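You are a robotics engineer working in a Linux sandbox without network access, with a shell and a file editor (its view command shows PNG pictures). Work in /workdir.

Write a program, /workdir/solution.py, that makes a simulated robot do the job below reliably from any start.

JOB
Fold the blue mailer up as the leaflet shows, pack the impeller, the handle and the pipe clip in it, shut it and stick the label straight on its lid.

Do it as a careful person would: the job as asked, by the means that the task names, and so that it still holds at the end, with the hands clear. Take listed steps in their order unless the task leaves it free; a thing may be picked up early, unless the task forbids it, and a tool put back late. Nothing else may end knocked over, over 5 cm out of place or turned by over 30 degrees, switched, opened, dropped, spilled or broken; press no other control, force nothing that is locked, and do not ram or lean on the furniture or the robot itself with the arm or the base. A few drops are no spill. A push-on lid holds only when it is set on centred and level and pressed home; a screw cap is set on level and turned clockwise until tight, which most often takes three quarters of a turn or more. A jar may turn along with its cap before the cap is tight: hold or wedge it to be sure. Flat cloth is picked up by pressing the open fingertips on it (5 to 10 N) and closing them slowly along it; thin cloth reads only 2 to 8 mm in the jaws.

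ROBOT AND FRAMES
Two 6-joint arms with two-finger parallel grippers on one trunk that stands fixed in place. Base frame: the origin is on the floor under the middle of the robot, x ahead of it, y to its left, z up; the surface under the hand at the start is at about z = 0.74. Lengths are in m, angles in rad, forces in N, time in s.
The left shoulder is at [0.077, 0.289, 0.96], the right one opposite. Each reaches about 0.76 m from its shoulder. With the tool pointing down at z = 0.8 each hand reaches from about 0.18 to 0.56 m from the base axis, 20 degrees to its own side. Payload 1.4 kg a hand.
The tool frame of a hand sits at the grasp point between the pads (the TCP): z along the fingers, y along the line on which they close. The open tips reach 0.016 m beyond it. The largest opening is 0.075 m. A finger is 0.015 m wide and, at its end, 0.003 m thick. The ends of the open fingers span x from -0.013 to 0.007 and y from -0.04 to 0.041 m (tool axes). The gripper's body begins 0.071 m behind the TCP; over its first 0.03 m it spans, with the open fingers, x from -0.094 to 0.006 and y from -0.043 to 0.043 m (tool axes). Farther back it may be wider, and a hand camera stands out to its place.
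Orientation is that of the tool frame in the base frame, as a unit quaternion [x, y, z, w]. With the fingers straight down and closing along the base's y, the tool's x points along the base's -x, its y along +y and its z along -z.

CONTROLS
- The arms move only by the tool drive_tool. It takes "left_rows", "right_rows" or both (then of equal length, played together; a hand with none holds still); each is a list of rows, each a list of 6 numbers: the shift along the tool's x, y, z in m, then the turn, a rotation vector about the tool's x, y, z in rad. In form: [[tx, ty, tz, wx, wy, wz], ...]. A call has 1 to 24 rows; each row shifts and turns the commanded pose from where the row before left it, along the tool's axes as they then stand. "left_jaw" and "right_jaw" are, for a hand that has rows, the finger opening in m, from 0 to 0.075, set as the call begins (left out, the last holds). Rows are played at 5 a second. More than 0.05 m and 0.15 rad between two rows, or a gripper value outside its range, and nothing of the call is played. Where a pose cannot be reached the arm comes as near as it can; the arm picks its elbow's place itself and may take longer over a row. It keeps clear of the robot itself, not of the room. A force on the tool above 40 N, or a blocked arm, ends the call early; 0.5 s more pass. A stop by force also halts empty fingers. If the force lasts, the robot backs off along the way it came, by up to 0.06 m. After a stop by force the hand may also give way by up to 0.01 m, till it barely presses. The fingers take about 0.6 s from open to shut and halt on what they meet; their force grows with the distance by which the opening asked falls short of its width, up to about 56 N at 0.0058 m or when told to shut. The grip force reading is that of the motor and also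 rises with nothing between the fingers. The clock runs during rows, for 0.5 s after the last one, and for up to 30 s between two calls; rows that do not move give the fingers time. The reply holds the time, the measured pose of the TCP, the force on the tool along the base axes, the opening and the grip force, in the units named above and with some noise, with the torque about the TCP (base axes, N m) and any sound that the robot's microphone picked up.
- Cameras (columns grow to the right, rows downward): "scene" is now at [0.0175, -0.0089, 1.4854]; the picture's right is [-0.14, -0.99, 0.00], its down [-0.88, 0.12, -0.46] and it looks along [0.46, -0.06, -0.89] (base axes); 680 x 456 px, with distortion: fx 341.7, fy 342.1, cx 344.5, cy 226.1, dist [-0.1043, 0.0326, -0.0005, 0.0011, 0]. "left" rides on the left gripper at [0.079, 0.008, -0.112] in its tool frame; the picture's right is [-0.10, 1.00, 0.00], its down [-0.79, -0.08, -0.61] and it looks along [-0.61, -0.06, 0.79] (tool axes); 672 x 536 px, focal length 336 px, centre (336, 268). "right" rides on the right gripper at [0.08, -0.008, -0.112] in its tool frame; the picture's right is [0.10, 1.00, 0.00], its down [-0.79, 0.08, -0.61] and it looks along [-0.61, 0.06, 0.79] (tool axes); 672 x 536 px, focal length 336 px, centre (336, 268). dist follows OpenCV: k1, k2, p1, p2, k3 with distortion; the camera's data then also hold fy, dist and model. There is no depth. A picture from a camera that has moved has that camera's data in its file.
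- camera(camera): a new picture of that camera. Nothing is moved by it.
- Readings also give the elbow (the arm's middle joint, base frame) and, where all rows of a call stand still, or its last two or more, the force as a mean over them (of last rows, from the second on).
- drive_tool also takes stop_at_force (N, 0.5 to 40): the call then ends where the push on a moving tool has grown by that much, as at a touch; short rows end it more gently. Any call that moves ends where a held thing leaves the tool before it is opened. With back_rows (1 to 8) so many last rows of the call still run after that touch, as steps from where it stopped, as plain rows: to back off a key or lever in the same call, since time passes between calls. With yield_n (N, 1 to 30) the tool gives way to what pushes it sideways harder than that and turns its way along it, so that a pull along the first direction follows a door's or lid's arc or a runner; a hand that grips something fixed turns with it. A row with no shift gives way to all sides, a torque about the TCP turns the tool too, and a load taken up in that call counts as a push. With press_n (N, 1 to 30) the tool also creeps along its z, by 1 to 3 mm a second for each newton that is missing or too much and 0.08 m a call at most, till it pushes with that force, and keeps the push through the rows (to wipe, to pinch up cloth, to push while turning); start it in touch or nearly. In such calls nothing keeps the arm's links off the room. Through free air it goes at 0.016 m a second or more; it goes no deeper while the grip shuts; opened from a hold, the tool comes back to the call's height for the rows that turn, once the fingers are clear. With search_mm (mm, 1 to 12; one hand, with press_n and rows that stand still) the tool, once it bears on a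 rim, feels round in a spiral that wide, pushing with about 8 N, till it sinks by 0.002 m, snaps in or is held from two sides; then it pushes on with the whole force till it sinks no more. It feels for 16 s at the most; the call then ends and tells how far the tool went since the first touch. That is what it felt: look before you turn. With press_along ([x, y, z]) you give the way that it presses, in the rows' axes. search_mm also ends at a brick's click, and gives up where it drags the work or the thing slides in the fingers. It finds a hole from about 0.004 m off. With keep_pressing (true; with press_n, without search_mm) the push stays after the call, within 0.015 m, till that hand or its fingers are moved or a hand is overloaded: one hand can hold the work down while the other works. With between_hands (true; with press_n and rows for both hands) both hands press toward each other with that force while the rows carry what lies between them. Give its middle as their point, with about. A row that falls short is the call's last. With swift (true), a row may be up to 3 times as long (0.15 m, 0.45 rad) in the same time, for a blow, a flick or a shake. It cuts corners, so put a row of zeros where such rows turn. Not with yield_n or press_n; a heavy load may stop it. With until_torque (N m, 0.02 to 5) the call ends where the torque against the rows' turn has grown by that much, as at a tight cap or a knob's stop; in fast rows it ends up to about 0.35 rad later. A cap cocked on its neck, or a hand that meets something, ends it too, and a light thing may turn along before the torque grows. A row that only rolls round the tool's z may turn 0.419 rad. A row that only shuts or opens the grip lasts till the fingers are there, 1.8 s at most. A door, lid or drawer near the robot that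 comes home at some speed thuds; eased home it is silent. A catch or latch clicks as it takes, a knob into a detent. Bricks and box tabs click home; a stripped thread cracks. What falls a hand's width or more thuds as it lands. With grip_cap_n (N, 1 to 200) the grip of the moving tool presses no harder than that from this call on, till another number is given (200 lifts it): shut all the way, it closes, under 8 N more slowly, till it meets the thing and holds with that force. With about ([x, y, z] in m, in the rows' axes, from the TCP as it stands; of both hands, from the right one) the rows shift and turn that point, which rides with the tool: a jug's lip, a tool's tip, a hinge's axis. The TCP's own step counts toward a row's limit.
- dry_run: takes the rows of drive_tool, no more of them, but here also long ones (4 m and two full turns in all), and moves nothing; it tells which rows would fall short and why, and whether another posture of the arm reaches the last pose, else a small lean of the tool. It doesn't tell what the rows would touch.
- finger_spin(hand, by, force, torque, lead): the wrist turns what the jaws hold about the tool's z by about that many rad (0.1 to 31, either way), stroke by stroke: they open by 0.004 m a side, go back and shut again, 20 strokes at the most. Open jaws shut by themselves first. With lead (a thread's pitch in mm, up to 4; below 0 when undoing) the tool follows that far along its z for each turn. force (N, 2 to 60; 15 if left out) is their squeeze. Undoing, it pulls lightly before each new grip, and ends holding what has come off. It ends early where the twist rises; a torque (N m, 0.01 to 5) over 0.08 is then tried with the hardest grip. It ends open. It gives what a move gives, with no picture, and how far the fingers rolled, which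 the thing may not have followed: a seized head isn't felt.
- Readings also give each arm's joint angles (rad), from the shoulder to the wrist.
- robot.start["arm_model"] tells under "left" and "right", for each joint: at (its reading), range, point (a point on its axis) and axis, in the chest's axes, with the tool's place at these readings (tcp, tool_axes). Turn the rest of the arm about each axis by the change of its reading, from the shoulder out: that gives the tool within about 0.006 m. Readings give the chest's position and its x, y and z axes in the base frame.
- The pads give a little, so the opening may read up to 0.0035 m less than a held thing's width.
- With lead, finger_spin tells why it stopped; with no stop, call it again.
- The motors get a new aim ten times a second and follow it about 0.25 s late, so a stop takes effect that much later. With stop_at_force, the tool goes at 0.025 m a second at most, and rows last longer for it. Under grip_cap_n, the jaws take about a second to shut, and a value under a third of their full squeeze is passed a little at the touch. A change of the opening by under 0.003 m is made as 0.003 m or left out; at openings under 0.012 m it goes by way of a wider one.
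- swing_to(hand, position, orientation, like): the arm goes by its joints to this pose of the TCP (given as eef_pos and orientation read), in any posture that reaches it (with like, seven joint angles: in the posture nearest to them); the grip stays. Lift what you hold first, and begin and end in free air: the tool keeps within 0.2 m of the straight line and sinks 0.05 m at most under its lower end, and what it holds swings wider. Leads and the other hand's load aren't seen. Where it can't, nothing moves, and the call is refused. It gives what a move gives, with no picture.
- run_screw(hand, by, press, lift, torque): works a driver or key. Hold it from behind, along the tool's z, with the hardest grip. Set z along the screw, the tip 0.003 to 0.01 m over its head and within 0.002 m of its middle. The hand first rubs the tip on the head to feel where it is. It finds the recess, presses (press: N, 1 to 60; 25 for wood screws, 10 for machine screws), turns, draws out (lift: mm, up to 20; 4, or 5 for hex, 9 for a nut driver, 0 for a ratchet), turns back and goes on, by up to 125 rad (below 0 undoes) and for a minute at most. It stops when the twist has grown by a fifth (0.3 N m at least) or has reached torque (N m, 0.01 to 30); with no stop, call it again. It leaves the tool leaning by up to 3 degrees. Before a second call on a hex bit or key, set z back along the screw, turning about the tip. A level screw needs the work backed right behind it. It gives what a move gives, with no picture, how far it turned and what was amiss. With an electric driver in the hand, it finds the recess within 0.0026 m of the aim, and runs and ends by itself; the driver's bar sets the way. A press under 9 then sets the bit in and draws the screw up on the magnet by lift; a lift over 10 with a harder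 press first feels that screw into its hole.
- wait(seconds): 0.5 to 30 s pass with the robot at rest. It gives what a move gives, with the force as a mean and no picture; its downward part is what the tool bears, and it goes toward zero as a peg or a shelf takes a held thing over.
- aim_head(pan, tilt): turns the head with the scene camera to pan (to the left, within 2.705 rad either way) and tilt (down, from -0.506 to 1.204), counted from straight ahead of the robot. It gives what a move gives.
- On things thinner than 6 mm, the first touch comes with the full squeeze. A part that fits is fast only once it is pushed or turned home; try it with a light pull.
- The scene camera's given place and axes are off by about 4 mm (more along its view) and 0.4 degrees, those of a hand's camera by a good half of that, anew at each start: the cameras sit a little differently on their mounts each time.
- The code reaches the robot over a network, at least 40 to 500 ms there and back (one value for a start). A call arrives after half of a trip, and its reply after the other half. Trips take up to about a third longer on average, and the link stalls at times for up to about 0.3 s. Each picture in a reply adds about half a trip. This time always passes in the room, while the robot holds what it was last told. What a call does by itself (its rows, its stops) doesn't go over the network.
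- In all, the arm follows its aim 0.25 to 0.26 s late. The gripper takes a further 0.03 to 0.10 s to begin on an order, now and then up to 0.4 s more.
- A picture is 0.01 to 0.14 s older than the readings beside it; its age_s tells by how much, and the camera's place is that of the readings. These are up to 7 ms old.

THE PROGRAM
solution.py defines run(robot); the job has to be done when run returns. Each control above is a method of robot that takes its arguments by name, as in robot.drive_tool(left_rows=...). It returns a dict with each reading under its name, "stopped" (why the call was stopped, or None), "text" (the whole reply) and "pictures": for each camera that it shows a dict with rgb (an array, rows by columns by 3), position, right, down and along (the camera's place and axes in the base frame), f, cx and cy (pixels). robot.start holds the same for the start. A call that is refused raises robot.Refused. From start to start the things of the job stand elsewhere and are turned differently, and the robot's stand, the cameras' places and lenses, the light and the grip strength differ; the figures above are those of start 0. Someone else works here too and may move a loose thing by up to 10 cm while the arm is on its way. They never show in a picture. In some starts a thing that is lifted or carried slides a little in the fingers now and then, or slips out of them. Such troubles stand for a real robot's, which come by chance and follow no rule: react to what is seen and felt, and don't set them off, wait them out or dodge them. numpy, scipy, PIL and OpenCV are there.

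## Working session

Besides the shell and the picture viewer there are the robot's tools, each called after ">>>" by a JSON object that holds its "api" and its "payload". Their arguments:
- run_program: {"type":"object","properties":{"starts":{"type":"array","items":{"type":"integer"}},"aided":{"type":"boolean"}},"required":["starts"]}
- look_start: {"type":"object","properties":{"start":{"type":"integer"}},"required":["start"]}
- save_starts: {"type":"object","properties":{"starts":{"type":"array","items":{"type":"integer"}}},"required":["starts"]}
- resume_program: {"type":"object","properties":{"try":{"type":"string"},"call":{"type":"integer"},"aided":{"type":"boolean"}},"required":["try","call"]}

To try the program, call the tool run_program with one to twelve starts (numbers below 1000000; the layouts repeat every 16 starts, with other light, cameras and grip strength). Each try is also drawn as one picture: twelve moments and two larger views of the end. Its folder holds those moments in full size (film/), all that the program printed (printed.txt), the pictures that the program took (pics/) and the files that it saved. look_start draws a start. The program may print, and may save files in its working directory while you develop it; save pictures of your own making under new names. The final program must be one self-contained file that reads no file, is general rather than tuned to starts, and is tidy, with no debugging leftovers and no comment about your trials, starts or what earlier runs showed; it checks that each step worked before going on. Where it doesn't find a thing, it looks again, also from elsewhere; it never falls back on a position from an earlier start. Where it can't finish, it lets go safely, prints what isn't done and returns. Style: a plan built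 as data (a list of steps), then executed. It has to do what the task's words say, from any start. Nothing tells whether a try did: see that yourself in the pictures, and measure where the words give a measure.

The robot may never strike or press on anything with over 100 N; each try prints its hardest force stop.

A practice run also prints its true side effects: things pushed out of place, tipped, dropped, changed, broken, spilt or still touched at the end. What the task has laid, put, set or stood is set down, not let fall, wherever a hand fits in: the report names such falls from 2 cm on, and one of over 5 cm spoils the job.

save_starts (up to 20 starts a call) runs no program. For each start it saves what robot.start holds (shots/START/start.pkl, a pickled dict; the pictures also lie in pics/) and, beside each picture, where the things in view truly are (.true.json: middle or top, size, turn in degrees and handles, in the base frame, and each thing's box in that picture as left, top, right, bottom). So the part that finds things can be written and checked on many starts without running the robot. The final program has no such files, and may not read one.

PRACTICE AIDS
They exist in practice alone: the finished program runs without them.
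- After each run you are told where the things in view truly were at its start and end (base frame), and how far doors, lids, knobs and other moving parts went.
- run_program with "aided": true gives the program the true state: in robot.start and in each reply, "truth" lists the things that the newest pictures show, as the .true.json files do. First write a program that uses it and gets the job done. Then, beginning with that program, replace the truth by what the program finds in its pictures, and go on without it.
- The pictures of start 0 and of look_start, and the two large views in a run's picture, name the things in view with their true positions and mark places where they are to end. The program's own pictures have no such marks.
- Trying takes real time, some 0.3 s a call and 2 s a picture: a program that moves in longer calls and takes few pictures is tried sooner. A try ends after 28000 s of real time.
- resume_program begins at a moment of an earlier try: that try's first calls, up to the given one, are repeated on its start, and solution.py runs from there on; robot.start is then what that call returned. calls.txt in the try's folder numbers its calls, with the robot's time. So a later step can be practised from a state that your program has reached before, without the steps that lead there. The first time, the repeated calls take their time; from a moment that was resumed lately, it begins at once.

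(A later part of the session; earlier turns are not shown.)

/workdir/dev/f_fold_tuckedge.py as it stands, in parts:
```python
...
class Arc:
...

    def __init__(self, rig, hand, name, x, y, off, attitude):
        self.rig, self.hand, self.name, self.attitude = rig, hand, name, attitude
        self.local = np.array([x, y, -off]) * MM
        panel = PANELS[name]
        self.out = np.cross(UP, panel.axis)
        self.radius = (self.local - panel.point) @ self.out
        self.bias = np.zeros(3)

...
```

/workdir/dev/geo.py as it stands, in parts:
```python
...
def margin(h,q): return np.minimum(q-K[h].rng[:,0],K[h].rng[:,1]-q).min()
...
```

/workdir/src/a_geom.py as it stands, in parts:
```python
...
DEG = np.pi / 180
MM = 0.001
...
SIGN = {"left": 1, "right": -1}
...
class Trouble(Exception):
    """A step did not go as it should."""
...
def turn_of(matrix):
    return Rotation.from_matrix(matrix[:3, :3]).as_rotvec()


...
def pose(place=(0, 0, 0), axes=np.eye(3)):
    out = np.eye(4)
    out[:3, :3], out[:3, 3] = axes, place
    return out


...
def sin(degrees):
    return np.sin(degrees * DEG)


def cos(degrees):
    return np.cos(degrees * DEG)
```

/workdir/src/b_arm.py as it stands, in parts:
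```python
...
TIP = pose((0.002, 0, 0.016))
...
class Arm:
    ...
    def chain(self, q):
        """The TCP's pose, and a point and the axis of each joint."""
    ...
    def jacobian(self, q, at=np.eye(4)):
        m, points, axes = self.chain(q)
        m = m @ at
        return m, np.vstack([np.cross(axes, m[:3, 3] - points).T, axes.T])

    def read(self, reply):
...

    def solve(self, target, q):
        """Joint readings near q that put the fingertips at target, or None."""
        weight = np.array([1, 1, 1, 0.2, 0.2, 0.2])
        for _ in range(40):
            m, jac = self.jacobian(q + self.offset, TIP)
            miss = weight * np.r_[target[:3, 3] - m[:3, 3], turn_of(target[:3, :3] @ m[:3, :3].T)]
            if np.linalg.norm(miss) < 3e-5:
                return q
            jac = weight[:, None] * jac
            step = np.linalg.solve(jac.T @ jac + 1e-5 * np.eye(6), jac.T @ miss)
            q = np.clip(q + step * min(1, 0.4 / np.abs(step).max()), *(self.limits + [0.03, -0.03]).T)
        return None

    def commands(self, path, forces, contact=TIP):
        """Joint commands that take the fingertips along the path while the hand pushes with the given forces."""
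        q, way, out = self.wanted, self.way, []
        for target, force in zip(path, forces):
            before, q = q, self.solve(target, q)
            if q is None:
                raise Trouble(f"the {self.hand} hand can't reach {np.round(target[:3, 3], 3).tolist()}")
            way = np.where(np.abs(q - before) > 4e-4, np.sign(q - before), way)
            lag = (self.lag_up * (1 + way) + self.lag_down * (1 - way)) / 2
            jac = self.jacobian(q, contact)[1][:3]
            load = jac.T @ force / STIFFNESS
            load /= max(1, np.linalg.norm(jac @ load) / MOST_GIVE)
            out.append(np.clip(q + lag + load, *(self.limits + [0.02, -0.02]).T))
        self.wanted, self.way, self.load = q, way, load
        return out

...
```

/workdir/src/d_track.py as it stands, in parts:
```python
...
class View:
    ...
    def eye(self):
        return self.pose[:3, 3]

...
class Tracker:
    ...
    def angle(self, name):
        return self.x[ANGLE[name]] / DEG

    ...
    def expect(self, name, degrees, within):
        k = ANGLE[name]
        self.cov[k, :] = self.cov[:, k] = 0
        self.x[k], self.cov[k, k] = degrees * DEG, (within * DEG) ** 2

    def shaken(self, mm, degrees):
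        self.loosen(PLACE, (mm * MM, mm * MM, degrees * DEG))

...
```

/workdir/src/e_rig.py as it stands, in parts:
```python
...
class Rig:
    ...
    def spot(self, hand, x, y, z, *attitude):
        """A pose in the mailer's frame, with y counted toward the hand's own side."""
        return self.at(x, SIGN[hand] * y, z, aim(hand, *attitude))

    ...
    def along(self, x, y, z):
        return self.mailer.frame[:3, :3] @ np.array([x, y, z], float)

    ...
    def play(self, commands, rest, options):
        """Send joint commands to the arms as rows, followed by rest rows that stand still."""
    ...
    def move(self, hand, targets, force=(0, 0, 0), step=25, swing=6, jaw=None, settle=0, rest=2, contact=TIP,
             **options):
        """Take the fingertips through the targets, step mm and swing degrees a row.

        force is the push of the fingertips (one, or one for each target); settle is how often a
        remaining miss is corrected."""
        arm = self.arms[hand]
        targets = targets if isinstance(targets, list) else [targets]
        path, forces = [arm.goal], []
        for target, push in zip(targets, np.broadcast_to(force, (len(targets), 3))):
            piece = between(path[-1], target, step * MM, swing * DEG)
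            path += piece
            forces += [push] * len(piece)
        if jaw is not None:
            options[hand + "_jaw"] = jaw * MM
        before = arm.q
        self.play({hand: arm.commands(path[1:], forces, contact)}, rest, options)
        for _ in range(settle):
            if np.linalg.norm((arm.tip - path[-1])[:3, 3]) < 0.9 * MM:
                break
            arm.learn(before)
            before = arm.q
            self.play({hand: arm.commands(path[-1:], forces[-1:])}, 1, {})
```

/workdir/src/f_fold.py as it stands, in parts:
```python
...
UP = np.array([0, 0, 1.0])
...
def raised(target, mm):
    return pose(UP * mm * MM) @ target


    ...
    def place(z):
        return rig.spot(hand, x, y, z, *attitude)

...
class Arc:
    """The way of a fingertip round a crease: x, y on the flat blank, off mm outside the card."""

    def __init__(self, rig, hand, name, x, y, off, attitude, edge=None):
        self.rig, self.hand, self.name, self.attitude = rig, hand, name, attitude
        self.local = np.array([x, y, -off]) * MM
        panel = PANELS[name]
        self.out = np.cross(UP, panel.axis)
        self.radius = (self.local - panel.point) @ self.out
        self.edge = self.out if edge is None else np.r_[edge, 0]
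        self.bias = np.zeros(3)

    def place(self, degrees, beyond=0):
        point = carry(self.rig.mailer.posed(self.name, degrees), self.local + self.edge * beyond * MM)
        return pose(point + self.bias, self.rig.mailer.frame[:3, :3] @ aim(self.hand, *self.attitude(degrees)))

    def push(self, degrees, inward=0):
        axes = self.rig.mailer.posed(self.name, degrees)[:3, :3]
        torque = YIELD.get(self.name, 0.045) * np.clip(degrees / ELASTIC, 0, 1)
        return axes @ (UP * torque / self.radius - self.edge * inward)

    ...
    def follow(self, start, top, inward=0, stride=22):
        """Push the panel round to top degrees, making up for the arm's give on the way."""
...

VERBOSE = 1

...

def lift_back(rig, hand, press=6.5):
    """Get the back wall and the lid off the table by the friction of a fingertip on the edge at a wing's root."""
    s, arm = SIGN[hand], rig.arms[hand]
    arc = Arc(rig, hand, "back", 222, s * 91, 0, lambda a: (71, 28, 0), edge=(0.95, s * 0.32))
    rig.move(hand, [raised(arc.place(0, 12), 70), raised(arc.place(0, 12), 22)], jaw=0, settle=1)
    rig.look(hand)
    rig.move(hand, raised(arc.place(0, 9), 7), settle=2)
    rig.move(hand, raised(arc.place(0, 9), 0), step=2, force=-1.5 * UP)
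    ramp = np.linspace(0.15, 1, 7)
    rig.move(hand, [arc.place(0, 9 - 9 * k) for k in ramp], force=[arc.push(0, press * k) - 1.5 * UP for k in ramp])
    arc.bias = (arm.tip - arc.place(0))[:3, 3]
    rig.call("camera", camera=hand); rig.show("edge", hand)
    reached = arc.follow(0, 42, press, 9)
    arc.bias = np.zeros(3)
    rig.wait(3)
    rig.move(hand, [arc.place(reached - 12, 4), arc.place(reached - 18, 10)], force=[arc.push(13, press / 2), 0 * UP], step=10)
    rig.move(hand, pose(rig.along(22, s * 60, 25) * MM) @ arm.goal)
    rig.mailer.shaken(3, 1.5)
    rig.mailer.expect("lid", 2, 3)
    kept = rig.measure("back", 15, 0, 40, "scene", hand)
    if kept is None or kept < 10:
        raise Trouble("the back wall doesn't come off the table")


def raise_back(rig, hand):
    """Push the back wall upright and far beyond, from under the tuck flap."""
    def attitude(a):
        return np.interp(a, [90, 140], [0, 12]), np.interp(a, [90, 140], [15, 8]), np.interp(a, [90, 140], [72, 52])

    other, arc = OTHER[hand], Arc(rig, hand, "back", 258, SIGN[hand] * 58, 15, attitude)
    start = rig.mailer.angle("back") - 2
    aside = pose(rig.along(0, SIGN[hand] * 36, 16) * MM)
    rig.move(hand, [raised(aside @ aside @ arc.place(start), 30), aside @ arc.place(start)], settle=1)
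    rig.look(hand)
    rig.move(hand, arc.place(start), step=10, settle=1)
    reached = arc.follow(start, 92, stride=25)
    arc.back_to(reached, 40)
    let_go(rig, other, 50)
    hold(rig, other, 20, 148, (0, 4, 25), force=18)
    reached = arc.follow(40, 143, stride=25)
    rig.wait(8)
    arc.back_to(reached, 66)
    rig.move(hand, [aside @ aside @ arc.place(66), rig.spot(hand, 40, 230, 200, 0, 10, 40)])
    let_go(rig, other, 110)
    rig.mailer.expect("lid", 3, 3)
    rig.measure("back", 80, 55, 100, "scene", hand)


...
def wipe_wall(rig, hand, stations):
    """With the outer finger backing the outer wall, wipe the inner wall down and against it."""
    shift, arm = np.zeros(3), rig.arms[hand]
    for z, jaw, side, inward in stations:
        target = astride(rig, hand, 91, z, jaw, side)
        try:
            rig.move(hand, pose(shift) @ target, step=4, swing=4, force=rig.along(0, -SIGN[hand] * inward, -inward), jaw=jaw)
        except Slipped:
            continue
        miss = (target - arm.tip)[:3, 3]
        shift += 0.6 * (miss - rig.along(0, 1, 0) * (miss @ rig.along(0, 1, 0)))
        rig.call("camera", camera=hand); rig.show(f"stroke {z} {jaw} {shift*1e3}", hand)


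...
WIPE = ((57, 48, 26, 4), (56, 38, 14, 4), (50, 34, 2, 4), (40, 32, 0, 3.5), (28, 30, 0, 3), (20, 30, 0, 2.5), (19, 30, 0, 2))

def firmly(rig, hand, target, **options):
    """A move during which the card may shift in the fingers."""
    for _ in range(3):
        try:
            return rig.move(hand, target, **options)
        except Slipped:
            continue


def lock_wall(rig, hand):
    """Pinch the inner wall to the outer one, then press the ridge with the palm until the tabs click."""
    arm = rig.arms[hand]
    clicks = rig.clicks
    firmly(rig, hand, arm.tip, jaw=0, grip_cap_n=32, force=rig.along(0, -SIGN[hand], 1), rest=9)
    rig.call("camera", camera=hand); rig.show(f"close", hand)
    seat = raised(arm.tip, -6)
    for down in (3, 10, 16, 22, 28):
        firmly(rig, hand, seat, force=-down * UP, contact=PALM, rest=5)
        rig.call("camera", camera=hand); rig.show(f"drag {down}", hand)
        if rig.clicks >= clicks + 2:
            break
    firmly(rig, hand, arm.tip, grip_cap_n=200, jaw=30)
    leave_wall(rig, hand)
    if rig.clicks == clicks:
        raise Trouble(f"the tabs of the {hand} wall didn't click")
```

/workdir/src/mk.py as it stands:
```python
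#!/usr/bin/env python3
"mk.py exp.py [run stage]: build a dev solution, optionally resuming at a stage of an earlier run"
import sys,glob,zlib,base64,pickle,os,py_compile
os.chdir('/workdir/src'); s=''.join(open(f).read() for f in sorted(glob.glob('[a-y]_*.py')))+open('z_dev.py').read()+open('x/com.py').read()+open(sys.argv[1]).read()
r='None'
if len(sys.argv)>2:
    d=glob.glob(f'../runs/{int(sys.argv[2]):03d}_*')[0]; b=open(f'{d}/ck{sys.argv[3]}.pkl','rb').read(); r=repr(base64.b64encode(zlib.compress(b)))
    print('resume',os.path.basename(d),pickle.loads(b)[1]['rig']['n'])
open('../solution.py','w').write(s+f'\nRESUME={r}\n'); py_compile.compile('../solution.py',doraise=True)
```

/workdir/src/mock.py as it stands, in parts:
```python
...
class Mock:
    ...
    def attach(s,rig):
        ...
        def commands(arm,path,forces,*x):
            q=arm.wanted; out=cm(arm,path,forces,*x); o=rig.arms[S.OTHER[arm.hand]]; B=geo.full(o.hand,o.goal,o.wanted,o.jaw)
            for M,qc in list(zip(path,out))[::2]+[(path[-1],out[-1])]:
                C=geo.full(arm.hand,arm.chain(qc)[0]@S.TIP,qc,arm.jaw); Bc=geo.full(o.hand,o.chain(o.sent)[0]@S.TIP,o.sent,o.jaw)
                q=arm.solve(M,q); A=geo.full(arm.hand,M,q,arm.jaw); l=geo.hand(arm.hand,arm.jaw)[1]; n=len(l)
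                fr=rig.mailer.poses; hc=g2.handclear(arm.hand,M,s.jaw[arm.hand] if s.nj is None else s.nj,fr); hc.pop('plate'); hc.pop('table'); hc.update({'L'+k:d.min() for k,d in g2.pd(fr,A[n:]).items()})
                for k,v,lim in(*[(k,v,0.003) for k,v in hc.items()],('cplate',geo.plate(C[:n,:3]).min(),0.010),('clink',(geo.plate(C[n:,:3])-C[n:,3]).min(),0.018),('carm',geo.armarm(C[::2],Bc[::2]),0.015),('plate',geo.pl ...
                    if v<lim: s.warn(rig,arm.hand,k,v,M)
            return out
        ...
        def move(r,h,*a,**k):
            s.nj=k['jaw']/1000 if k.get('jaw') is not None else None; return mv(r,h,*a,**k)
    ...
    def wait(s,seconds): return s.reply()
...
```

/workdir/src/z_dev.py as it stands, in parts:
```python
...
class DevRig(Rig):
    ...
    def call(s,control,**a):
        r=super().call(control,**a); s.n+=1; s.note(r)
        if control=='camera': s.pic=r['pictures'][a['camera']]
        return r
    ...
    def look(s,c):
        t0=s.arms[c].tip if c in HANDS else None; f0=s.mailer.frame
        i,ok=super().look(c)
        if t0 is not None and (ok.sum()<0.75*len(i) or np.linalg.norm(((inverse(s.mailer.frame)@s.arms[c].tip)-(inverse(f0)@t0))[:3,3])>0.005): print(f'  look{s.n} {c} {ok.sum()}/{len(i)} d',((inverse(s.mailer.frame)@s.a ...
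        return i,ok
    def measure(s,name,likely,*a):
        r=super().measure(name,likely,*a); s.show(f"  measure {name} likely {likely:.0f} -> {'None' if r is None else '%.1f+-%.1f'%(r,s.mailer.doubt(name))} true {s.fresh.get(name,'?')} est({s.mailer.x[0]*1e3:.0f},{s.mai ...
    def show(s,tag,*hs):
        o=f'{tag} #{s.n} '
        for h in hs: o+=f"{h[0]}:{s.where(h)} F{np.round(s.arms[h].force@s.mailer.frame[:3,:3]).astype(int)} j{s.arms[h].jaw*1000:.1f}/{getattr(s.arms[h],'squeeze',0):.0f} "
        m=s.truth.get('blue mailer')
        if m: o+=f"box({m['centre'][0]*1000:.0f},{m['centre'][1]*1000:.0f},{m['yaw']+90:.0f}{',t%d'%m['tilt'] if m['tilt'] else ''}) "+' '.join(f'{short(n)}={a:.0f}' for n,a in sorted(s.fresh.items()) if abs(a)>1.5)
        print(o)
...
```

View /tmp/m.png

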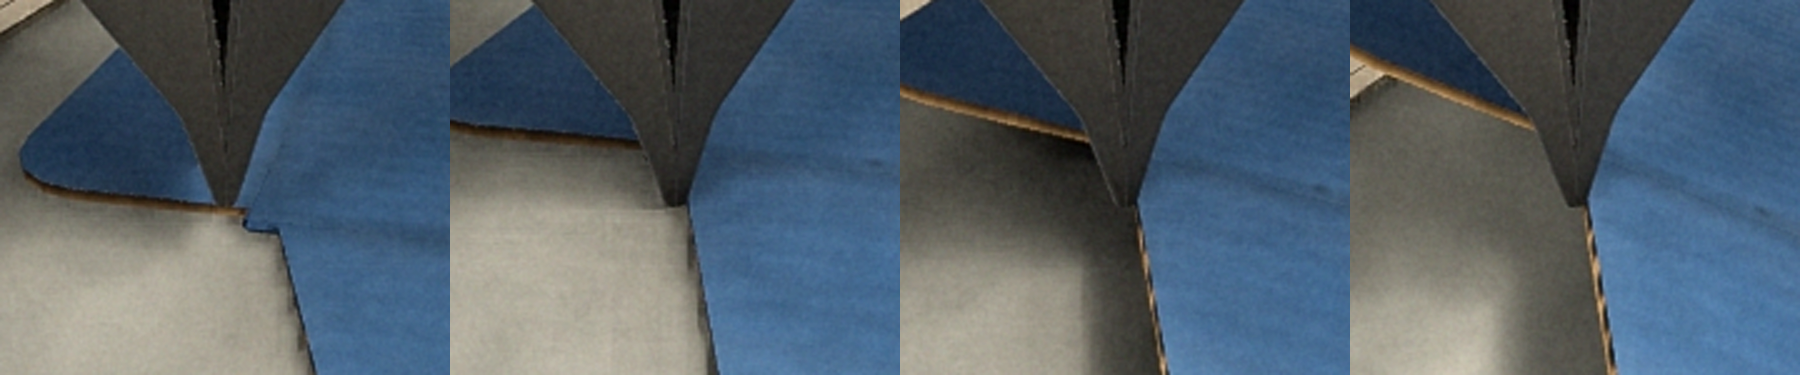

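```bash
cd /workdir/src; git -C /workdir status 2>/dev/null | head -1; grep -n "hold" x/x1.py x/x2.py x/x3.py x/x5.py | cut -c1-260 | head; python3 - <<'E'
s=open('f_fold.py').read()
a=s.index('def lift_back('); b=s.index('def raise_back(')
s=s[:a]+'''def prise_wing(rig, hand, press=7):
    """Lift a lid wing by pressing on its edge, so that it stays a little off the table."""
    wing = hand + " wing"
    arc = Arc(rig, hand, wing, 192, SIGN[hand] * 135.7, 0, lambda degrees: (0, 18, 0))
    for top in (25, 28, 32, 36):
        rig.move(hand, [raised(arc.place(0, 10), 70), raised(arc.place(0, 10), 20)], jaw=0, settle=1)
        rig.look(hand)
        rig.move(hand, raised(arc.place(0, 7), 5), settle=2)
        rig.move(hand, raised(arc.place(0, 7), -1), step=2, force=-2 * UP)
        ramp = np.linspace(0.15, 1, 7)
        rig.move(hand, [raised(arc.place(0, 7 - 9 * k), -1) for k in ramp],
                 force=[arc.push(0, press * k) - 2 * UP for k in ramp])
        arc.bias = (rig.arms[hand].tip - arc.place(0))[:3, 3] + UP * 1.5 * MM
        rig.show("edge", hand)
        reached = arc.follow(0, top, press, 12)
        arc.bias = np.zeros(3)
        rig.wait(2)
        rig.move(hand, [arc.place(reached - 3, 16), scoop(rig, hand, 186, 152, 28, 66)], step=7, jaw=0)
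        rig.mailer.shaken(2, 1)
        kept = rig.measure(wing, 8, -2, 30, hand, "scene")
        if kept is not None and kept > 5.5:
            return
    raise Trouble("the lid's wing doesn't come off the table")


def scoop(rig, hand, x, y, z, side):
    """The pose that has the tip of the open hand's lower pad at this place."""
    return rig.spot(hand, x, y, z, 0, 18, side) @ pose((0, -SIGN[hand] * 37.5 * MM, 0))


def lift_back(rig, hand):
    """Slide the lower finger under the wing and the lid, and lift them till the back wall keeps an angle."""
    s = SIGN[hand]
    rig.move(hand, scoop(rig, hand, 186, 152, 22, 66), jaw=75, settle=1)
    rig.look(hand)
    rig.move(hand, scoop(rig, hand, 186, 146, 7, 66), settle=2)
    rig.move(hand, [scoop(rig, hand, 186, y, z, 66) for y, z in ((144, 2), (120, 2))], step=4, force=-1.5 * UP)
    rig.call("camera", camera=hand); rig.show("in", hand)
    rig.move(hand, [scoop(rig, hand, 186, y, z, 67) for y, z in ((105, 6), (85, 8), (64, 9))], step=5,
             force=[rig.along(0, -s * f, 0.5) for f in (0.5, 1, 1.5)])
    rig.call("camera", camera=hand); rig.show("root", hand)
    angles = np.array([10, 20, 32, 44, 54])
    arc = [scoop(rig, hand, 56.5 + 130 * cos(a), 64, 130 * sin(a), min(84, 67 + a)) for a in angles]
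    rig.move(hand, arc, step=6, force=[rig.along(-sin(a), -s * 0.5, cos(a)) * min(1.3, a / 12) for a in angles])
    rig.call("camera", camera=hand); rig.show("up", hand)
    rig.wait(3)
    rig.move(hand, [arc[2], scoop(rig, hand, 182, 70, 28, 76), scoop(rig, hand, 182, 165, 28, 72)], step=10)
    rig.mailer.shaken(3, 1.5)
    rig.mailer.expect("lid", 2, 3)
    rig.mailer.expect(hand + " wing", 8, 4)
    kept = rig.measure("back", 21, 0, 45, "scene", hand)
    if kept is None or kept < 12:
        raise Trouble("the back wall doesn't come off the table")


'''+s[b:]
s=s.replace("aside @ arc.place(start)], settle=1)\n    rig.look(hand)\n    rig.move(hand, arc.place(start), step=10, settle=1)","aside @ arc.place(start)], jaw=0, settle=1)\n    rig.look(hand)\n    rig.move(hand, arc.place(start), step=10, settle=1)")
s=s.replace("attitude, edge=None):","attitude):").replace("        self.edge = self.out if edge is None else np.r_[edge, 0]\n","").replace("self.edge","self.out")
s=s.replace("[raised(aside @ aside @ arc.place(start), 30), aside","[pose(rig.along(-20, SIGN[hand] * 110, 30) * MM) @ arc.place(start), aside")
open('f_fold.py','w').write(s)
E
cat > x/x4.py <<'E'
DEV=[(init,),(slide,0.33,0.02,0),(hold,'right',150,0,(50,30,-10)),(prise_wing,'left'),(let_go,'right',40),(hold,'right',-10,10,(90,12,-38)),(lift_back,'left'),(raise_back,'left'),(stop,),(slide,0.41,0.02,0),(raise_front,'right'),(hold_front,'right'),(fold_ear,'left','back'),(fold_ear,'left','front'),(right_back,'left',89),(curl_wall,'left'),(wipe_wall,'left',WIPE),(lock_wall,'left'),(stop,)]
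E
./mk.py x/x4.py 64 2; python3 mock.py 11; grep -h "^== . hold" ../runs/038*/printed.txt ../runs/03[0-7]*/printed.txt | sort | uniq | head
```

```text
x/x1.py:16:def hold(rig,h,x=0,y=152,lean=15,jaw=70,f=22):
x/x1.py:20:    rig.move(h,rig.at(x,s*y,3,R),force=(0,0,-f)); rig.mailer.shaken(2,0.7); rig.mailer.loosen(OFFSET[h],0.015); rig.look(h); rig.show('hold',h)
x/x1.py:21:def unhold(rig,h,up=60):
x/x1.py:58:DEV=[(init,),(drag,'left',0.345,0.04,0),(hold,'right',-15,0,30,55),(back,'left'),(back1,'left'),(back2,'left',15,(45,70),40),(unhold,'right'),(hold,'right'),(back2,'left',40,(70,95,120,140,160),60),(stop,)]
x/x2.py:25:DEV=[(init,),(drag,'left',0.35,0.03,0),(hold,'left',170,30,30,55,22,60),(wing,'right'),(unhold,'left'),(hold,'left',-12,50,20,45),(sweep,'right'),(unhold,'left'),(hold,'left'),(over,'right',35,(90,120,140,160),60),(stop,)]
x/x3.py:25:DEV=[(init,),(slide,0.38,0.02,0),(hold,'left',160,30,35,55,22,55),(wing,'right'),(unhold,'left'),(press,'left',-30,10,(90,12,-36)),(sweep,'right'),(over,'right',45,(70,90,110,125,140),60),(stop,)]
resume 064_start11 20
== 2 hold right 150 0 (50, 30, -10) @20 r:cross -20@23-24(150,0,3)
== 3 prise_wing left @25
== 4 let_go right 40 @39 r:cross -20@39-39(150,-0,3)
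== 5 hold right -10 10 (90, 12, -38) @42 r:clink -21@44-46(-10,-10,3) r:cplate 0@45-46(-10,-10,3)
== 6 lift_back left @47 l:cross -20@52-52(186,101,37) l:left wing -4@52-52(186,78,42)
== 7 raise_back left @59 l:cross -20@62-94(247,58,69) r:cplate 7@73-73(-10,-10,3) r:clink 8@73-73(-10,-10,3) r:cross -20@79-97(20,-148,3) l:tuck -1@87-87(-67,58,162)
== 8 stop @101
== 2 hold right -30 10 (90, 12, -38) @21 t=42.7
== 2 hold right -38 10 (90, 0, -48) @20 t=42.1
== 2 hold right 135 10 (60, 30, 0) @21 t=42.7
== 2 hold right 140 10 (60, 21, 0) @21 t=42.7
== 2 hold right 140 10 (60, 30, 0) @21 t=42.7
== 2 hold right 90 10 (70, 30, 0) @21 t=42.7
== 6 hold right 30 58 (84, 24, -10) @141 t=259.7
== 6 hold right 32 25 (84, 32, -8) @115 t=212.4
```

```bash
cd /workdir/src; sed -i "s/(hold,'right',150,0,(50,30,-10))/(hold,'right',140,10,(60,30,0))/; s/(hold,'right',-10,10,(90,12,-38))/(hold,'right',22,22,(90,12,-34),0,20)/" x/x4.py; ./mk.py x/x4.py 64 2; python3 mock.py 11
```

```text
resume 064_start11 20
== 2 hold right 140 10 (60, 30, 0) @20 r:cross -20@23-24(140,-10,3)
== 3 prise_wing left @25
== 4 let_go right 40 @39 r:cross -20@39-39(140,-10,3)
== 5 hold right 22 22 (90, 12, -34) 0 20 @42
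== 6 lift_back left @47 l:cross -20@52-52(186,101,37) l:left wing -4@52-52(186,78,42)
== 7 raise_back left @59 l:cross -20@62-94(247,58,69) r:cross -20@79-97(20,-148,3) l:tuck -1@87-87(-67,58,162)
== 8 stop @101
```

>>> {"api": "resume_program", "payload": {"try": "064_start11", "call": 20, "aided": true}}

```text
start 11: the program ran to its end; ended at 234 s after 96 calls; force stops 0; side effects: none; picture: runs/066_start11/film.png
truly, at the start (base frame, m): blue mailer middle [0.256, 0.042, 0.741], turned -98.0 degrees; impeller middle [0.341, 0.363, 0.748], turned -130.0 degrees; blue mailer inside top [0.26, 0.042, 0.743], turned -98.0 degrees; handle middle [0.527, 0.298, 0.748], turned 97.0 degrees; pipe clip middle [0.423, 0.427, 0.748], turned 170.0 degrees; label middle [0.232, -0.3, 0.815], turned -119.0 degrees; label feeder middle [0.264, -0.319, 0.777], turned -119.0 degrees; blue mailer right lid wing middle [0.419, -0.084, 0.741], turned to 0.0 degrees (shut 90.0, open 0.0); blue mailer right inner wall middle [0.228, -0.152, 0.741], turned to 0.0 degrees (shut 90.0, open 0.0); blue mailer right back ear middle [0.329, -0.079, 0.741], turned to 0.0 degrees (shut 90.0, open 0.0); blue mailer right wall top middle [0.234, -0.116, 0.741], turned to 0.0 degrees (shut 90.0, open 0.0); blue mailer right outer wall middle [0.239, -0.079, 0.741], turned to -0.0 degrees (shut 90.0, open 0.0); blue mailer lid middle [0.434, 0.017, 0.741], turned to -0.0 degrees (shut 90.0, open 0.0); blue mailer tuck flap middle [0.518, 0.006, 0.741], turned to -0.0 degrees (shut 90.0, open 0.0); blue mailer back wall middle [0.346, 0.03, 0.741], turned to -0.0 degrees (shut 90.0, open 0.0); blue mailer left inner wall middle [0.283, 0.237, 0.741], turned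 to 0.0 degrees (shut 90.0, open 0.0)
truly, at the end (base frame, m): blue mailer middle [0.317, 0.022, 0.742], turned -96.0 degrees; impeller middle [0.341, 0.363, 0.748], turned -130.0 degrees; blue mailer inside top [0.321, 0.022, 0.743], turned -96.0 degrees; handle middle [0.532, 0.299, 0.748], turned 96.0 degrees; pipe clip middle [0.423, 0.427, 0.748], turned 170.0 degrees; label middle [0.232, -0.3, 0.815], turned -119.0 degrees; blue mailer right lid wing middle [0.389, -0.088, 0.862], turned to 0.1 degrees (shut 90.0, open 0.0); blue mailer right back ear middle [0.37, -0.094, 0.773], turned to -0.8 degrees (shut 90.0, open 0.0); blue mailer right wall top middle [0.301, -0.137, 0.742], turned to 0.3 degrees (shut 90.0, open 0.0); blue mailer right outer wall middle [0.305, -0.099, 0.741], turned to -0.0 degrees (shut 90.0, open 0.0); blue mailer right inner wall middle [0.297, -0.173, 0.742], turned to -0.0 degrees (shut 90.0, open 0.0); blue mailer lid middle [0.4, 0.014, 0.862], turned to 1.3 degrees (shut 90.0, open 0.0); blue mailer left lid wing middle [0.405, 0.115, 0.863], turned to 12.7 degrees (shut 90.0, open 0.0); blue mailer right front ear middle [0.217, -0.078, 0.742], turned to 1.4 degrees (shut 90.0, open 0.0); blue mailer back wall middle [0.381, 0.016, 0.775], turned to 77.1 degrees (shut 90.0, open 0.0); blue mailer tuck flap middle [0.416, 0.012, 0.945], turned to 0.8 degrees (shut 90.0, open 0.0)
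truly, parts that move: blue mailer right lid wing turns from 90 (shut) to 0 (open) degrees: 0 at the start, 0 to 0.1 on the way, 0.1 at the end; blue mailer right inner wall turns from 90 (shut) to 0 (open) degrees: 0 at the start, 0 to 0 on the way, -0 at the end; blue mailer right back ear turns from 90 (shut) to 0 (open) degrees: 0 at the start, -0.8 to 0.1 on the way, -0.8 at the end; blue mailer right wall top turns from 90 (shut) to 0 (open) degrees: 0 at the start, 0 to 0.3 on the way, 0.3 at the end; blue mailer right outer wall turns from 90 (shut) to 0 (open) degrees: -0 at the start, -0 to 1.4 on the way, -0 at the end; blue mailer lid turns from 90 (shut) to 0 (open) degrees: -0 at the start, -0 to 8.1 on the way, 1.3 at the end; blue mailer tuck flap turns from 90 (shut) to 0 (open) degrees: -0 at the start, -0 to 0.8 on the way, 0.8 at the end; blue mailer back wall turns from 90 (shut) to 0 (open) degrees: -0 at the start, -0 to 130.1 on the way, 77.1 at the end
3 b-0 #42 l:[190.2 127.7  28.3] F[ 1  7 -2] j0.0/42 box(314,23,-2) lw=22
   arc 25 now 28 b-0 #44 l:[190.1 125.6  32.4] F[ 0  7 -2] j0.0/42 box(314,23,-2) lw=27
  arc 25 now 28 b-0 shift[-1.5 -1.3  6.4] #44 l:[190.1 125.6  32.4] F[ 0  7 -2] j0.0/42 box(314,23,-2) lw=27
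  measure left wing likely 8 -> 10.8+-0.6 true 10.7 est(312,25,-2) #47 box(314,23,-2) lw=11
== 4 let_go right 40 @47 t=87.9
== 5 hold right 22 22 (90, 12, -34) 0 20 @50 t=94.1
hold #56 r:[ 16.8 -24.   -0.4] F[-4  0 25] j0.0/37 box(314,23,-2) lw=11
== 6 lift_back left @56 t=104.5
in #64 l:[196.3 117.6  41.5] F[2 5 3] j74.6/0 box(314,23,-2) lw=11
root #66 l:[186.2  48.9  42.4] F[0 2 2] j74.9/0 box(316,22,-6) back=2 lw=20
up #68 l:[135.6  60.8 137.4] F[ 4  2 -6] j74.9/0 box(316,22,-6) back=52 lw=21 lid=6
  measure back likely 21 -> 23.0+-1.6 true 23.2 est(314,23,-6) #71 box(316,22,-6) back=23 lw=13
== 7 raise_back left @71 t=133.7
  look74 left 82/92 d [-0.3  3.6 -4.5]
   arc 46 now 45 b-6 #78 l:[204.8  58.5 129.7] F[ 7  2 -3] j0.0/42 box(316,22,-6) back=41 lw=13 lid=4
   arc 70 now 70 b-0 #80 l:[139.7  59.9 185.5] F[ 5  3 -3] j0.0/41 box(316,22,-6) back=62 lw=13 lid=8
   arc 83 now 82 b2 #82 l:[100.4  60.1 201. ] F[ 6  4 -3] j0.0/41 box(316,22,-6) back=74 lw=13 lid=8
   arc 88 now 88 b2 #84 l:[ 80.5  58.7 204.1] F[ 4  3 -1] j0.0/42 box(316,22,-6) back=80 lw=13 lid=8
   arc 92 now 92 b2 #86 l:[ 65.2  56.9 205.8] F[ 4  2 -1] j0.0/42 box(316,22,-6) back=84 lw=13 lid=8
  arc 92 now 92 b2 shift[-4.1 -2.4  0.8] #86 l:[ 65.2  56.9 205.8] F[ 4  2 -1] j0.0/42 box(316,22,-6) back=84 lw=13 lid=8
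hold #96 r:[  15.1 -152.7   -0.1] F[ 0  0 19] j0.0/38 box(317,22,-6) back=40 lw=13
   arc 65 now 65 b-3 #98 l:[155.3  59.4 174.3] F[ 5  1 -2] j0.0/42 box(317,22,-6,t1) back=61 lw=13 lid=3
   arc 90 now 89 b1 #100 l:[ 75.   58.4 203.6] F[ 5  2 -1] j0.0/42 box(317,22,-6,t1) back=82 lw=13 lid=6
   arc 114 now 113 b2 #102 l:[ -9.7  58.4 194.9] F[4 1 0] j0.0/41 box(317,22,-6) back=106 lw=13 lid=6
   arc 131 now 131 b2 #104 l:[-64.6  57.2 165.3] F[4 2 0] j0.0/42 box(317,22,-6) back=123 lw=13 lid=6
   arc 138 now 138 b1 #106 l:[-83.6  58.5 148.5] F[2 0 0] j0.0/41 box(317,22,-6) back=130 lw=13 lid=6
   arc 143 now 143 b0 #108 l:[-95.8  58.  134.9] F[4 2 0] j0.0/42 box(317,22,-6) lw=13 lid=8
  arc 143 now 143 b0 shift[-2.2 -1.1 -2.6] #108 l:[-95.8  58.  134.9] F[4 2 0] j0.0/42 box(317,22,-6) lw=13 lid=8
  measure back likely 80 -> 76.6+-0.7 true 77.1 est(315,23,-6) #116 box(317,22,-6) back=77 lw=13
== 8 stop @116 t=233.0
```

```bash
cd /workdir/src
cat x/x6.py; sed -i 's/for top in (25, 28, 32, 36):/for top in (21, 25, 30, 35):/; s/arc.follow(40, 143, stride=25)/arc.follow(40, 147, stride=25)/; s/^VERBOSE = 1/VERBOSE = 0/' f_fold.py
cat > x/x4.py <<'E'
DEV=[(init,),(slide,0.33,0.02,0),(hold,'right',140,10,(60,30,0)),(prise_wing,'left'),(let_go,'right',40),(hold,'right',22,22,(90,12,-34),0,20),(lift_back,'left'),(raise_back,'left'),(slide,0.42,0.075,0,((-15,125),(-15,-125))),(raise_front,'right'),(hold_front,'right'),(fold_ear,'left','back'),(fold_ear,'left','front'),(right_back,'left',89),(stop,),(curl_wall,'left'),(wipe_wall,'left',WIPE),(lock_wall,'left'),(stop,)]
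E
sed -i 's/(stop,),(curl/(curl/' x/x4.py; ./mk.py x/x4.py 66 8; python3 mock.py 11
```

```text
def carry_box(rig,hand,dx,dy):
    g=rig.arms[hand].goal; t0=rig.arms[hand].tip
    rig.move(hand,pose((dx*MM,dy*MM,0))@g,step=8,force=-2*UP,settle=1)
    rig.move(hand,rig.arms[hand].goal,force=-4*UP)
    rig.mailer.x[:2]+=(rig.arms[hand].tip-t0)[:2,3]; rig.mailer.shaken(4,2); rig.look(hand); rig.look('scene'); rig.show('carried',hand)
def t3(rig,hand):
    wipe_wall(rig,hand,((57, 48, 26, 4), (56, 38, 14, 4), (50, 34, 2, 4), (40, 32, 0, 3.5), (28, 30, 0, 3), (20, 30, 0, 2.5), (19, 30, 0, 2)))
def t3b(rig,hand):
    for cap in (24,32):
        try: rig.move(hand, rig.arms[hand].tip, jaw=0, grip_cap_n=cap, force=rig.along(0, -SIGN[hand], 1), rest=9)
        except Slipped: pass
        rig.call("camera", camera=hand); rig.show(f"close {cap}", hand)
        if rig.arms[hand].jaw<0.012: break
    for down in (3,10,16,22):
        try: rig.move(hand, raised(rig.arms[hand].tip,-2), jaw=0, grip_cap_n=4, force=-down * UP, rest=5)
        except Slipped: pass
        rig.call("camera", camera=hand); rig.show(f"drag {down}", hand)
def t4(rig,hand):
    rig.move(hand, rig.arms[hand].tip, grip_cap_n=200, jaw=30)
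    leave_wall(rig, hand)
def t5(rig,hand):
    for n,a in (('right outer',90),('right top',70),('right inner',109),('back',85),('right front ear',90),('right back ear',90)): rig.mailer.expect(n,a,2)
    P=lambda z: rig.spot(hand,0,83,z,90,20,-15)
    rig.move(hand,[P(150),P(105)],jaw=0,settle=1); rig.look(hand)
    rig.move(hand,P(78),settle=2)
    for f in (4,10,16,22):
        rig.move(hand,P(72),force=-f*UP)
        rig.call("camera", camera=hand); rig.show(f"press {f}", hand)
    print(rig.call('wait',seconds=1.0)['text'])
    rig.move(hand,P(72),force=-2*UP); rig.move(hand,P(120))
    rig.call("camera", camera=hand); rig.show(f"off", hand)
    rig.move(hand,rig.spot(hand,0,170,170,0,10,20))
    g=rig.arms['left'].goal
    rig.move('left',g,jaw=30,rest=3); rig.move('left',g@pose((0,0,-0.06)))
    rig.move('left',rig.spot('left',0,-20,90,90,10,0),jaw=60)
    rig.call("camera", camera='left'); rig.show(f"free", hand)
def away(rig,h): rig.move(h,rig.spot(h,-60,150,170,45,20,0)); rig.move(h,rig.spot(h,-20,220,190,0,10,20))
DEV=[(stop,)]*6+[(away,'right'),(hold_front,'left',38),(carry_box,'left',0,62),(fold_ear,'right','back'),(carry_box,'left',10,28),(fold_ear,'right','front'),(right_back,'right'),(curl_wall,'right'),(t3,'right'),(t3b,'right'),(t4,'right'),(stop,)]
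resume 066_start11 116
== 8 slide 0.42 0.075 0 ((-15, 125), (-15, -125))  l:left wing -1@124-125(55,174,3) l:cross -20@124-125(12,144,3) l:Lleft wing -4@124-124(45,166,3) l:left back ear 0@124-124(66,181,3) r:lid -2@124-125(48,-91,3) r:Ltuck -31@124-125(48,-91,3) r:right wing -1@124-125(76,-76,3) r:cross -20@124-125(34,-98,3) r:Llid -32@124-125(90,-68,3) r:Lright wing -16@124-125(76,-76,3) r:back -4@124-125(62,-83,3) r:right back ear -2@124-124(76,-76,3) r:tuck -1@124-125(62,-83,3)
== 9 raise_front right @131 l:cross -20@134-139(90,10,164) l:tuck -4@134-139(101,10,159) l:lid -3@134-139(111,10,155) l:Ltuck -29@134-139(178,10,98) l:left wing 1@134-134(178,10,98) r:cross -20@148-148(-51,-45,37) r:front -4@148-148(-56,-45,37)
== 10 hold_front right @151 r:cross -20@154-155(-77,-25,34) r:front 0@155-155(-71,-25,37)
== 11 fold_ear left back @158 l:cross -20@161-171(69,124,17) l:left wing 1@167-171(31,56,24) l:left back ear -3@171-171(30,58,24)
== 12 fold_ear left front @174 l:cross -20@177-187(-54,125,37) l:left front ear -4@187-187(-20,67,37)
== 13 right_back left 89 @190 r:front -4@193-199(-57,-25,39) r:cross -20@193-199(-57,-25,39) l:left wing -1@194-198(70,72,52) l:cross -20@195-198(74,72,50)
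== 14 curl_wall left @202 r:front -4@204-206(-57,-30,51) r:cross -20@204-206(-57,-27,45)
== 15 wipe_wall left ((57, 48, 26, 4), (56, 38, 14 l:cross -20@217-223(6,75,40) l:left front ear -0@219-223(8,75,37) l:left back ear -0@221-223(20,76,20)
== 16 lock_wall left @225 l:left front ear -2@225-237(20,76,13) l:left back ear -2@225-237(20,76,13) l:cross -20@225-237(20,76,19)
EXC Trouble("the tabs of the left wall didn't click") [('lock_wall', 1034)]
```

>>> {"api": "resume_program", "payload": {"try": "066_start11", "call": 116, "aided": true}}

```text
start 11: the program ran to its end; ended at 294 s after 28 calls; force stops 0; side effects: wp mailer front is still touched; picture: runs/067_start11/film.png
truly, at the start (base frame, m): blue mailer middle [0.256, 0.042, 0.741], turned -98.0 degrees; impeller middle [0.341, 0.363, 0.748], turned -130.0 degrees; blue mailer inside top [0.26, 0.042, 0.743], turned -98.0 degrees; handle middle [0.527, 0.298, 0.748], turned 97.0 degrees; pipe clip middle [0.423, 0.427, 0.748], turned 170.0 degrees; label middle [0.232, -0.3, 0.815], turned -119.0 degrees; label feeder middle [0.264, -0.319, 0.777], turned -119.0 degrees; blue mailer right lid wing middle [0.419, -0.084, 0.741], turned to 0.0 degrees (shut 90.0, open 0.0); blue mailer right inner wall middle [0.228, -0.152, 0.741], turned to 0.0 degrees (shut 90.0, open 0.0); blue mailer right back ear middle [0.329, -0.079, 0.741], turned to 0.0 degrees (shut 90.0, open 0.0); blue mailer right wall top middle [0.234, -0.116, 0.741], turned to 0.0 degrees (shut 90.0, open 0.0); blue mailer right outer wall middle [0.239, -0.079, 0.741], turned to -0.0 degrees (shut 90.0, open 0.0); blue mailer lid middle [0.434, 0.017, 0.741], turned to -0.0 degrees (shut 90.0, open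 0.0); blue mailer tuck flap middle [0.518, 0.006, 0.741], turned to -0.0 degrees (shut 90.0, open 0.0); blue mailer back wall middle [0.346, 0.03, 0.741], turned to -0.0 degrees (shut 90.0, open 0.0); blue mailer left inner wall middle [0.283, 0.237, 0.741], turned to 0.0 degrees (shut 90.0, open 0.0)
truly, at the end (base frame, m): blue mailer middle [0.413, 0.068, 0.758], turned -93.0 degrees; impeller middle [0.341, 0.363, 0.748], turned -130.0 degrees; blue mailer inside top [0.417, 0.068, 0.759], turned -93.0 degrees; handle middle [0.532, 0.299, 0.748], turned 96.0 degrees; label middle [0.232, -0.3, 0.815], turned -119.0 degrees; blue mailer lid middle [0.566, 0.061, 0.814], turned to -1.0 degrees (shut 90.0, open 0.0); blue mailer right front ear middle [0.325, -0.038, 0.791], turned to 1.2 degrees (shut 90.0, open 0.0); blue mailer front wall middle [0.329, 0.072, 0.791], turned to 11.3 degrees (shut 90.0, open 0.0); blue mailer tuck flap middle [0.635, 0.058, 0.864], turned to 0.8 degrees (shut 90.0, open 0.0); blue mailer left lid wing middle [0.567, 0.162, 0.819], turned to 12.7 degrees (shut 90.0, open 0.0); blue mailer right lid wing middle [0.561, -0.041, 0.814], turned to 0.1 degrees (shut 90.0, open 0.0); blue mailer back wall middle [0.494, 0.064, 0.762], turned to 53.7 degrees (shut 90.0, open 0.0); blue mailer right outer wall middle [0.407, -0.054, 0.759], turned to 0.2 degrees (shut 90.0, open 0.0); blue mailer right wall top middle [0.405, -0.092, 0.759], turned to 0.3 degrees (shut 90.0, open 0.0); blue mailer left back ear middle [0.498, 0.174, 0.761], turned to -0.7 degrees (shut 90.0, open 0.0); blue mailer left front ear middle [0.335, 0.182, 0.791], turned to 0.0 degrees (shut 90.0, open 0.0)
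truly, parts that move: blue mailer right lid wing turns from 90 (shut) to 0 (open) degrees: 0 at the start, 0 to 0.1 on the way, 0.1 at the end; blue mailer right inner wall turns from 90 (shut) to 0 (open) degrees: 0 at the start, 0 to 0 on the way, -0 at the end; blue mailer right back ear turns from 90 (shut) to 0 (open) degrees: 0 at the start, -0.8 to 0.1 on the way, -0.8 at the end; blue mailer right wall top turns from 90 (shut) to 0 (open) degrees: 0 at the start, 0 to 0.3 on the way, 0.3 at the end; blue mailer right outer wall turns from 90 (shut) to 0 (open) degrees: -0 at the start, -0 to 1.4 on the way, 0.2 at the end; blue mailer lid turns from 90 (shut) to 0 (open) degrees: -0 at the start, -1 to 8.1 on the way, -1 at the end; blue mailer tuck flap turns from 90 (shut) to 0 (open) degrees: -0 at the start, -0 to 0.8 on the way, 0.8 at the end; blue mailer back wall turns from 90 (shut) to 0 (open) degrees: -0 at the start, -0 to 130.1 on the way, 53.7 at the end
== 8 slide 0.42 0.075 0 ((-15, 125), (-15, -125)) @116 t=233.0
start #126 l:[-19.9 127.5   3.8] F[-1  0 15] j0.0/42 r:[ -21.4 -129.9    2.5] F[-1 -2 12] j0.0/37 box(317,22,-6) 
slid #127 l:[ 60.5 186.2   4.3] F[-5 -2 11] j0.0/42 r:[ 84.5 -73.6   2.6] F[-5 -4  7] j0.0/38 box(401,65,-2) 
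slid #128 l:[ 65.9 189.5   4.2] F[-7 -2 10] j0.0/41 r:[ 90.4 -69.3   2.5] F[-6 -5  8] j0.0/37 box(407,68,-2) 
placed #133 box(407,68,-2) lw=13
== 9 raise_front right @133 t=269.8
  look138 right 136/186 d [-0.3  1.4 -2.2]
tipped #140 l:[178.1   8.5  98.9] F[-5  2  1] j0.0/42 box(412,68,-2,t23) back=59 lw=13
fork #143 r:[-87.3 -42.8  47.7] F[ 0  2 -3] j56.1/0 box(412,68,-2,t23) back=59 lw=13
  !! 144 stopped in row 3 (right hand): the held thing left the tool; the commanded pose is now the measured one ['stopped in row 3 (right hand): the held thing left the tool; the commanded pose is now the measured one']
EXC Slipped('the move was cut short: stopped in row 3 (right hand): the held thing left the tool; the commanded pose is now the measured one') [('raise_front', 866), ('move', 634), ('play', 616)]
```

```bash
cd /workdir/src; python3 - <<'E'
s=open('e_rig.py').read()
s=s.replace('''             **options):
        """Take the fingertips through the targets, step mm and swing degrees a row.

        force is the push of the fingertips (one, or one for each target); settle is how often a
        remaining miss is corrected."""''','''             loaded=False, **options):
        """Take the fingertips through the targets, step mm and swing degrees a row.

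        force is the push of the fingertips (one, or one for each target); settle is how often a
        remaining miss is corrected. Unless the hand is loaded, card that leaves the fingers is no trouble."""''')
s=s.replace('''        before = arm.q
        self.play({hand: arm.commands(path[1:], forces, contact)}, rest, options)
''','''        before, path = arm.q, path[1:]
        for again in (True, True, True, False):
            try:
                self.play({hand: arm.commands(path, forces, contact)}, rest, options)
                break
            except Slipped:
                if loaded or not again:
                    raise
                k = np.argmin([np.linalg.norm((place - arm.tip)[:3, 3]) for place in path])
                path, forces = path[k:], forces[k:]
''')
open('e_rig.py','w').write(s)
s=open('f_fold.py').read()
a=s.index('def firmly('); b=s.index('def lock_wall(')
s=s[:a]+s[b:]
s=s.replace("firmly(rig, hand, ","rig.move(hand, ")
s=s.replace('''        try:
            rig.move(hand, pose(shift) @ target, step=4, swing=4, force=rig.along(0, -SIGN[hand] * inward, -inward), jaw=jaw)
        except Slipped:
            continue
''','''        rig.move(hand, pose(shift) @ target, step=4, swing=4, force=rig.along(0, -SIGN[hand] * inward, -inward), jaw=jaw)
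''').replace("shift += 0.6 * (miss - rig.along(0, 1, 0) * (miss @ rig.along(0, 1, 0)))","shift = np.clip(shift + 0.6 * (miss - rig.along(0, 1, 0) * (miss @ rig.along(0, 1, 0))), -0.02, 0.02)")
open('f_fold.py','w').write(s)
E
./mk.py x/x4.py 67 9; python3 mock.py 11 | grep -E "EXC|plate|clink|carm" | cut -c1-200
```

```text
resume 067_start11 133
EXC Trouble("the left hand can't reach [0.487, 0.236, 0.831]") [('right_back', 937), ('move', 30), ('move', 636), ('commands', 20), ('commands', 166)]
```

```bash
cd /workdir/src; python3 - <<'E'
s=open('b_arm.py').read()
a=s.index('    def solve('); b=s.index('    def commands(')
s=s[:a]+'''    def solve(self, target, q):
        """Joint readings near q that put the fingertips at target, or None. At a joint's end the tool leans a little."""
        low, high = (self.limits + [0.06, -0.06]).T
        for k in range(50):
            weight = np.repeat([1, 0.2 if k < 12 else 0.015], 3)
            m, jac = self.jacobian(q + self.offset, TIP)
            miss = np.r_[target[:3, 3] - m[:3, 3], turn_of(target[:3, :3] @ m[:3, :3].T)]
            if np.linalg.norm(weight * miss) < 3e-5 and k < 12:
                return q
            jac, free = weight[:, None] * jac, np.ones(6)
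            for _ in range(2):
                step = np.linalg.solve((jac * free).T @ (jac * free) + 1e-5 * np.eye(6), (jac * free).T @ (weight * miss))
                free *= ~(((q <= low) & (step < 0)) | ((q >= high) & (step > 0)))
            if k > 12 and np.abs(step).max() < 1e-3:
                break
            q = np.clip(q + step * min(1, 0.4 / np.abs(step).max()), low, high)
        return q if np.linalg.norm(miss[:3]) < 1.5 * MM and np.linalg.norm(miss[3:]) < 16 * DEG else None

'''+s[b:]
open('b_arm.py','w').write(s)
s=open('mock.py').read()
s=s.replace("q=arm.solve(M,q); A=","q=arm.solve(M,q); M0=M; M=arm.chain(q+arm.offset)[0]@S.TIP; bent=np.linalg.norm(S.turn_of(M0[:3,:3].T@M[:3,:3]))/S.DEG; A=")
s=s.replace("('joint',geo.margin(arm.hand,q)/10,0.007)","('bent',-bent/1000,-0.001)")
open('mock.py','w').write(s)
E
./mk.py x/x4.py 67 9; python3 mock.py 11 | cut -c1-200
```

```text
resume 067_start11 133
== 9 raise_front right @133 l:cross -20@136-141(90,10,164) l:tuck -3@136-141(111,10,155) l:lid -4@136-141(111,10,155) l:Ltuck -29@136-141(178,10,98) l:left wing 1@136-136(178,10,98) r:cross -20@150-15
== 10 hold_front right @153 r:cross -20@156-157(-77,-25,34) r:front 0@157-157(-71,-25,37)
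== 11 fold_ear left back @160 l:cross -20@163-173(69,124,17) l:left wing 1@169-173(31,56,24) l:left back ear -3@173-173(30,58,24)
== 12 fold_ear left front @176 l:cross -20@179-189(-54,125,37) l:left front ear -4@189-189(-20,67,37)
== 13 right_back left 89 @192 r:front -4@195-201(-57,-25,39) r:cross -20@195-201(-57,-25,39) l:left wing -1@196-200(70,72,52) l:cross -20@197-200(74,72,50)
== 14 curl_wall left @204 r:front -4@206-208(-57,-27,43) r:cross -20@206-208(-57,-27,43)
== 15 wipe_wall left ((57, 48, 26, 4), (56, 38, 14 l:cross -20@219-225(6,75,40) l:left front ear -0@221-225(8,75,37) l:left back ear -0@223-225(20,76,20)
== 16 lock_wall left @227 l:left front ear -2@227-239(20,76,13) l:left back ear -2@227-239(20,76,13) l:cross -20@227-239(20,76,19)
EXC Trouble("the tabs of the left wall didn't click") [('lock_wall', 1035)]
```

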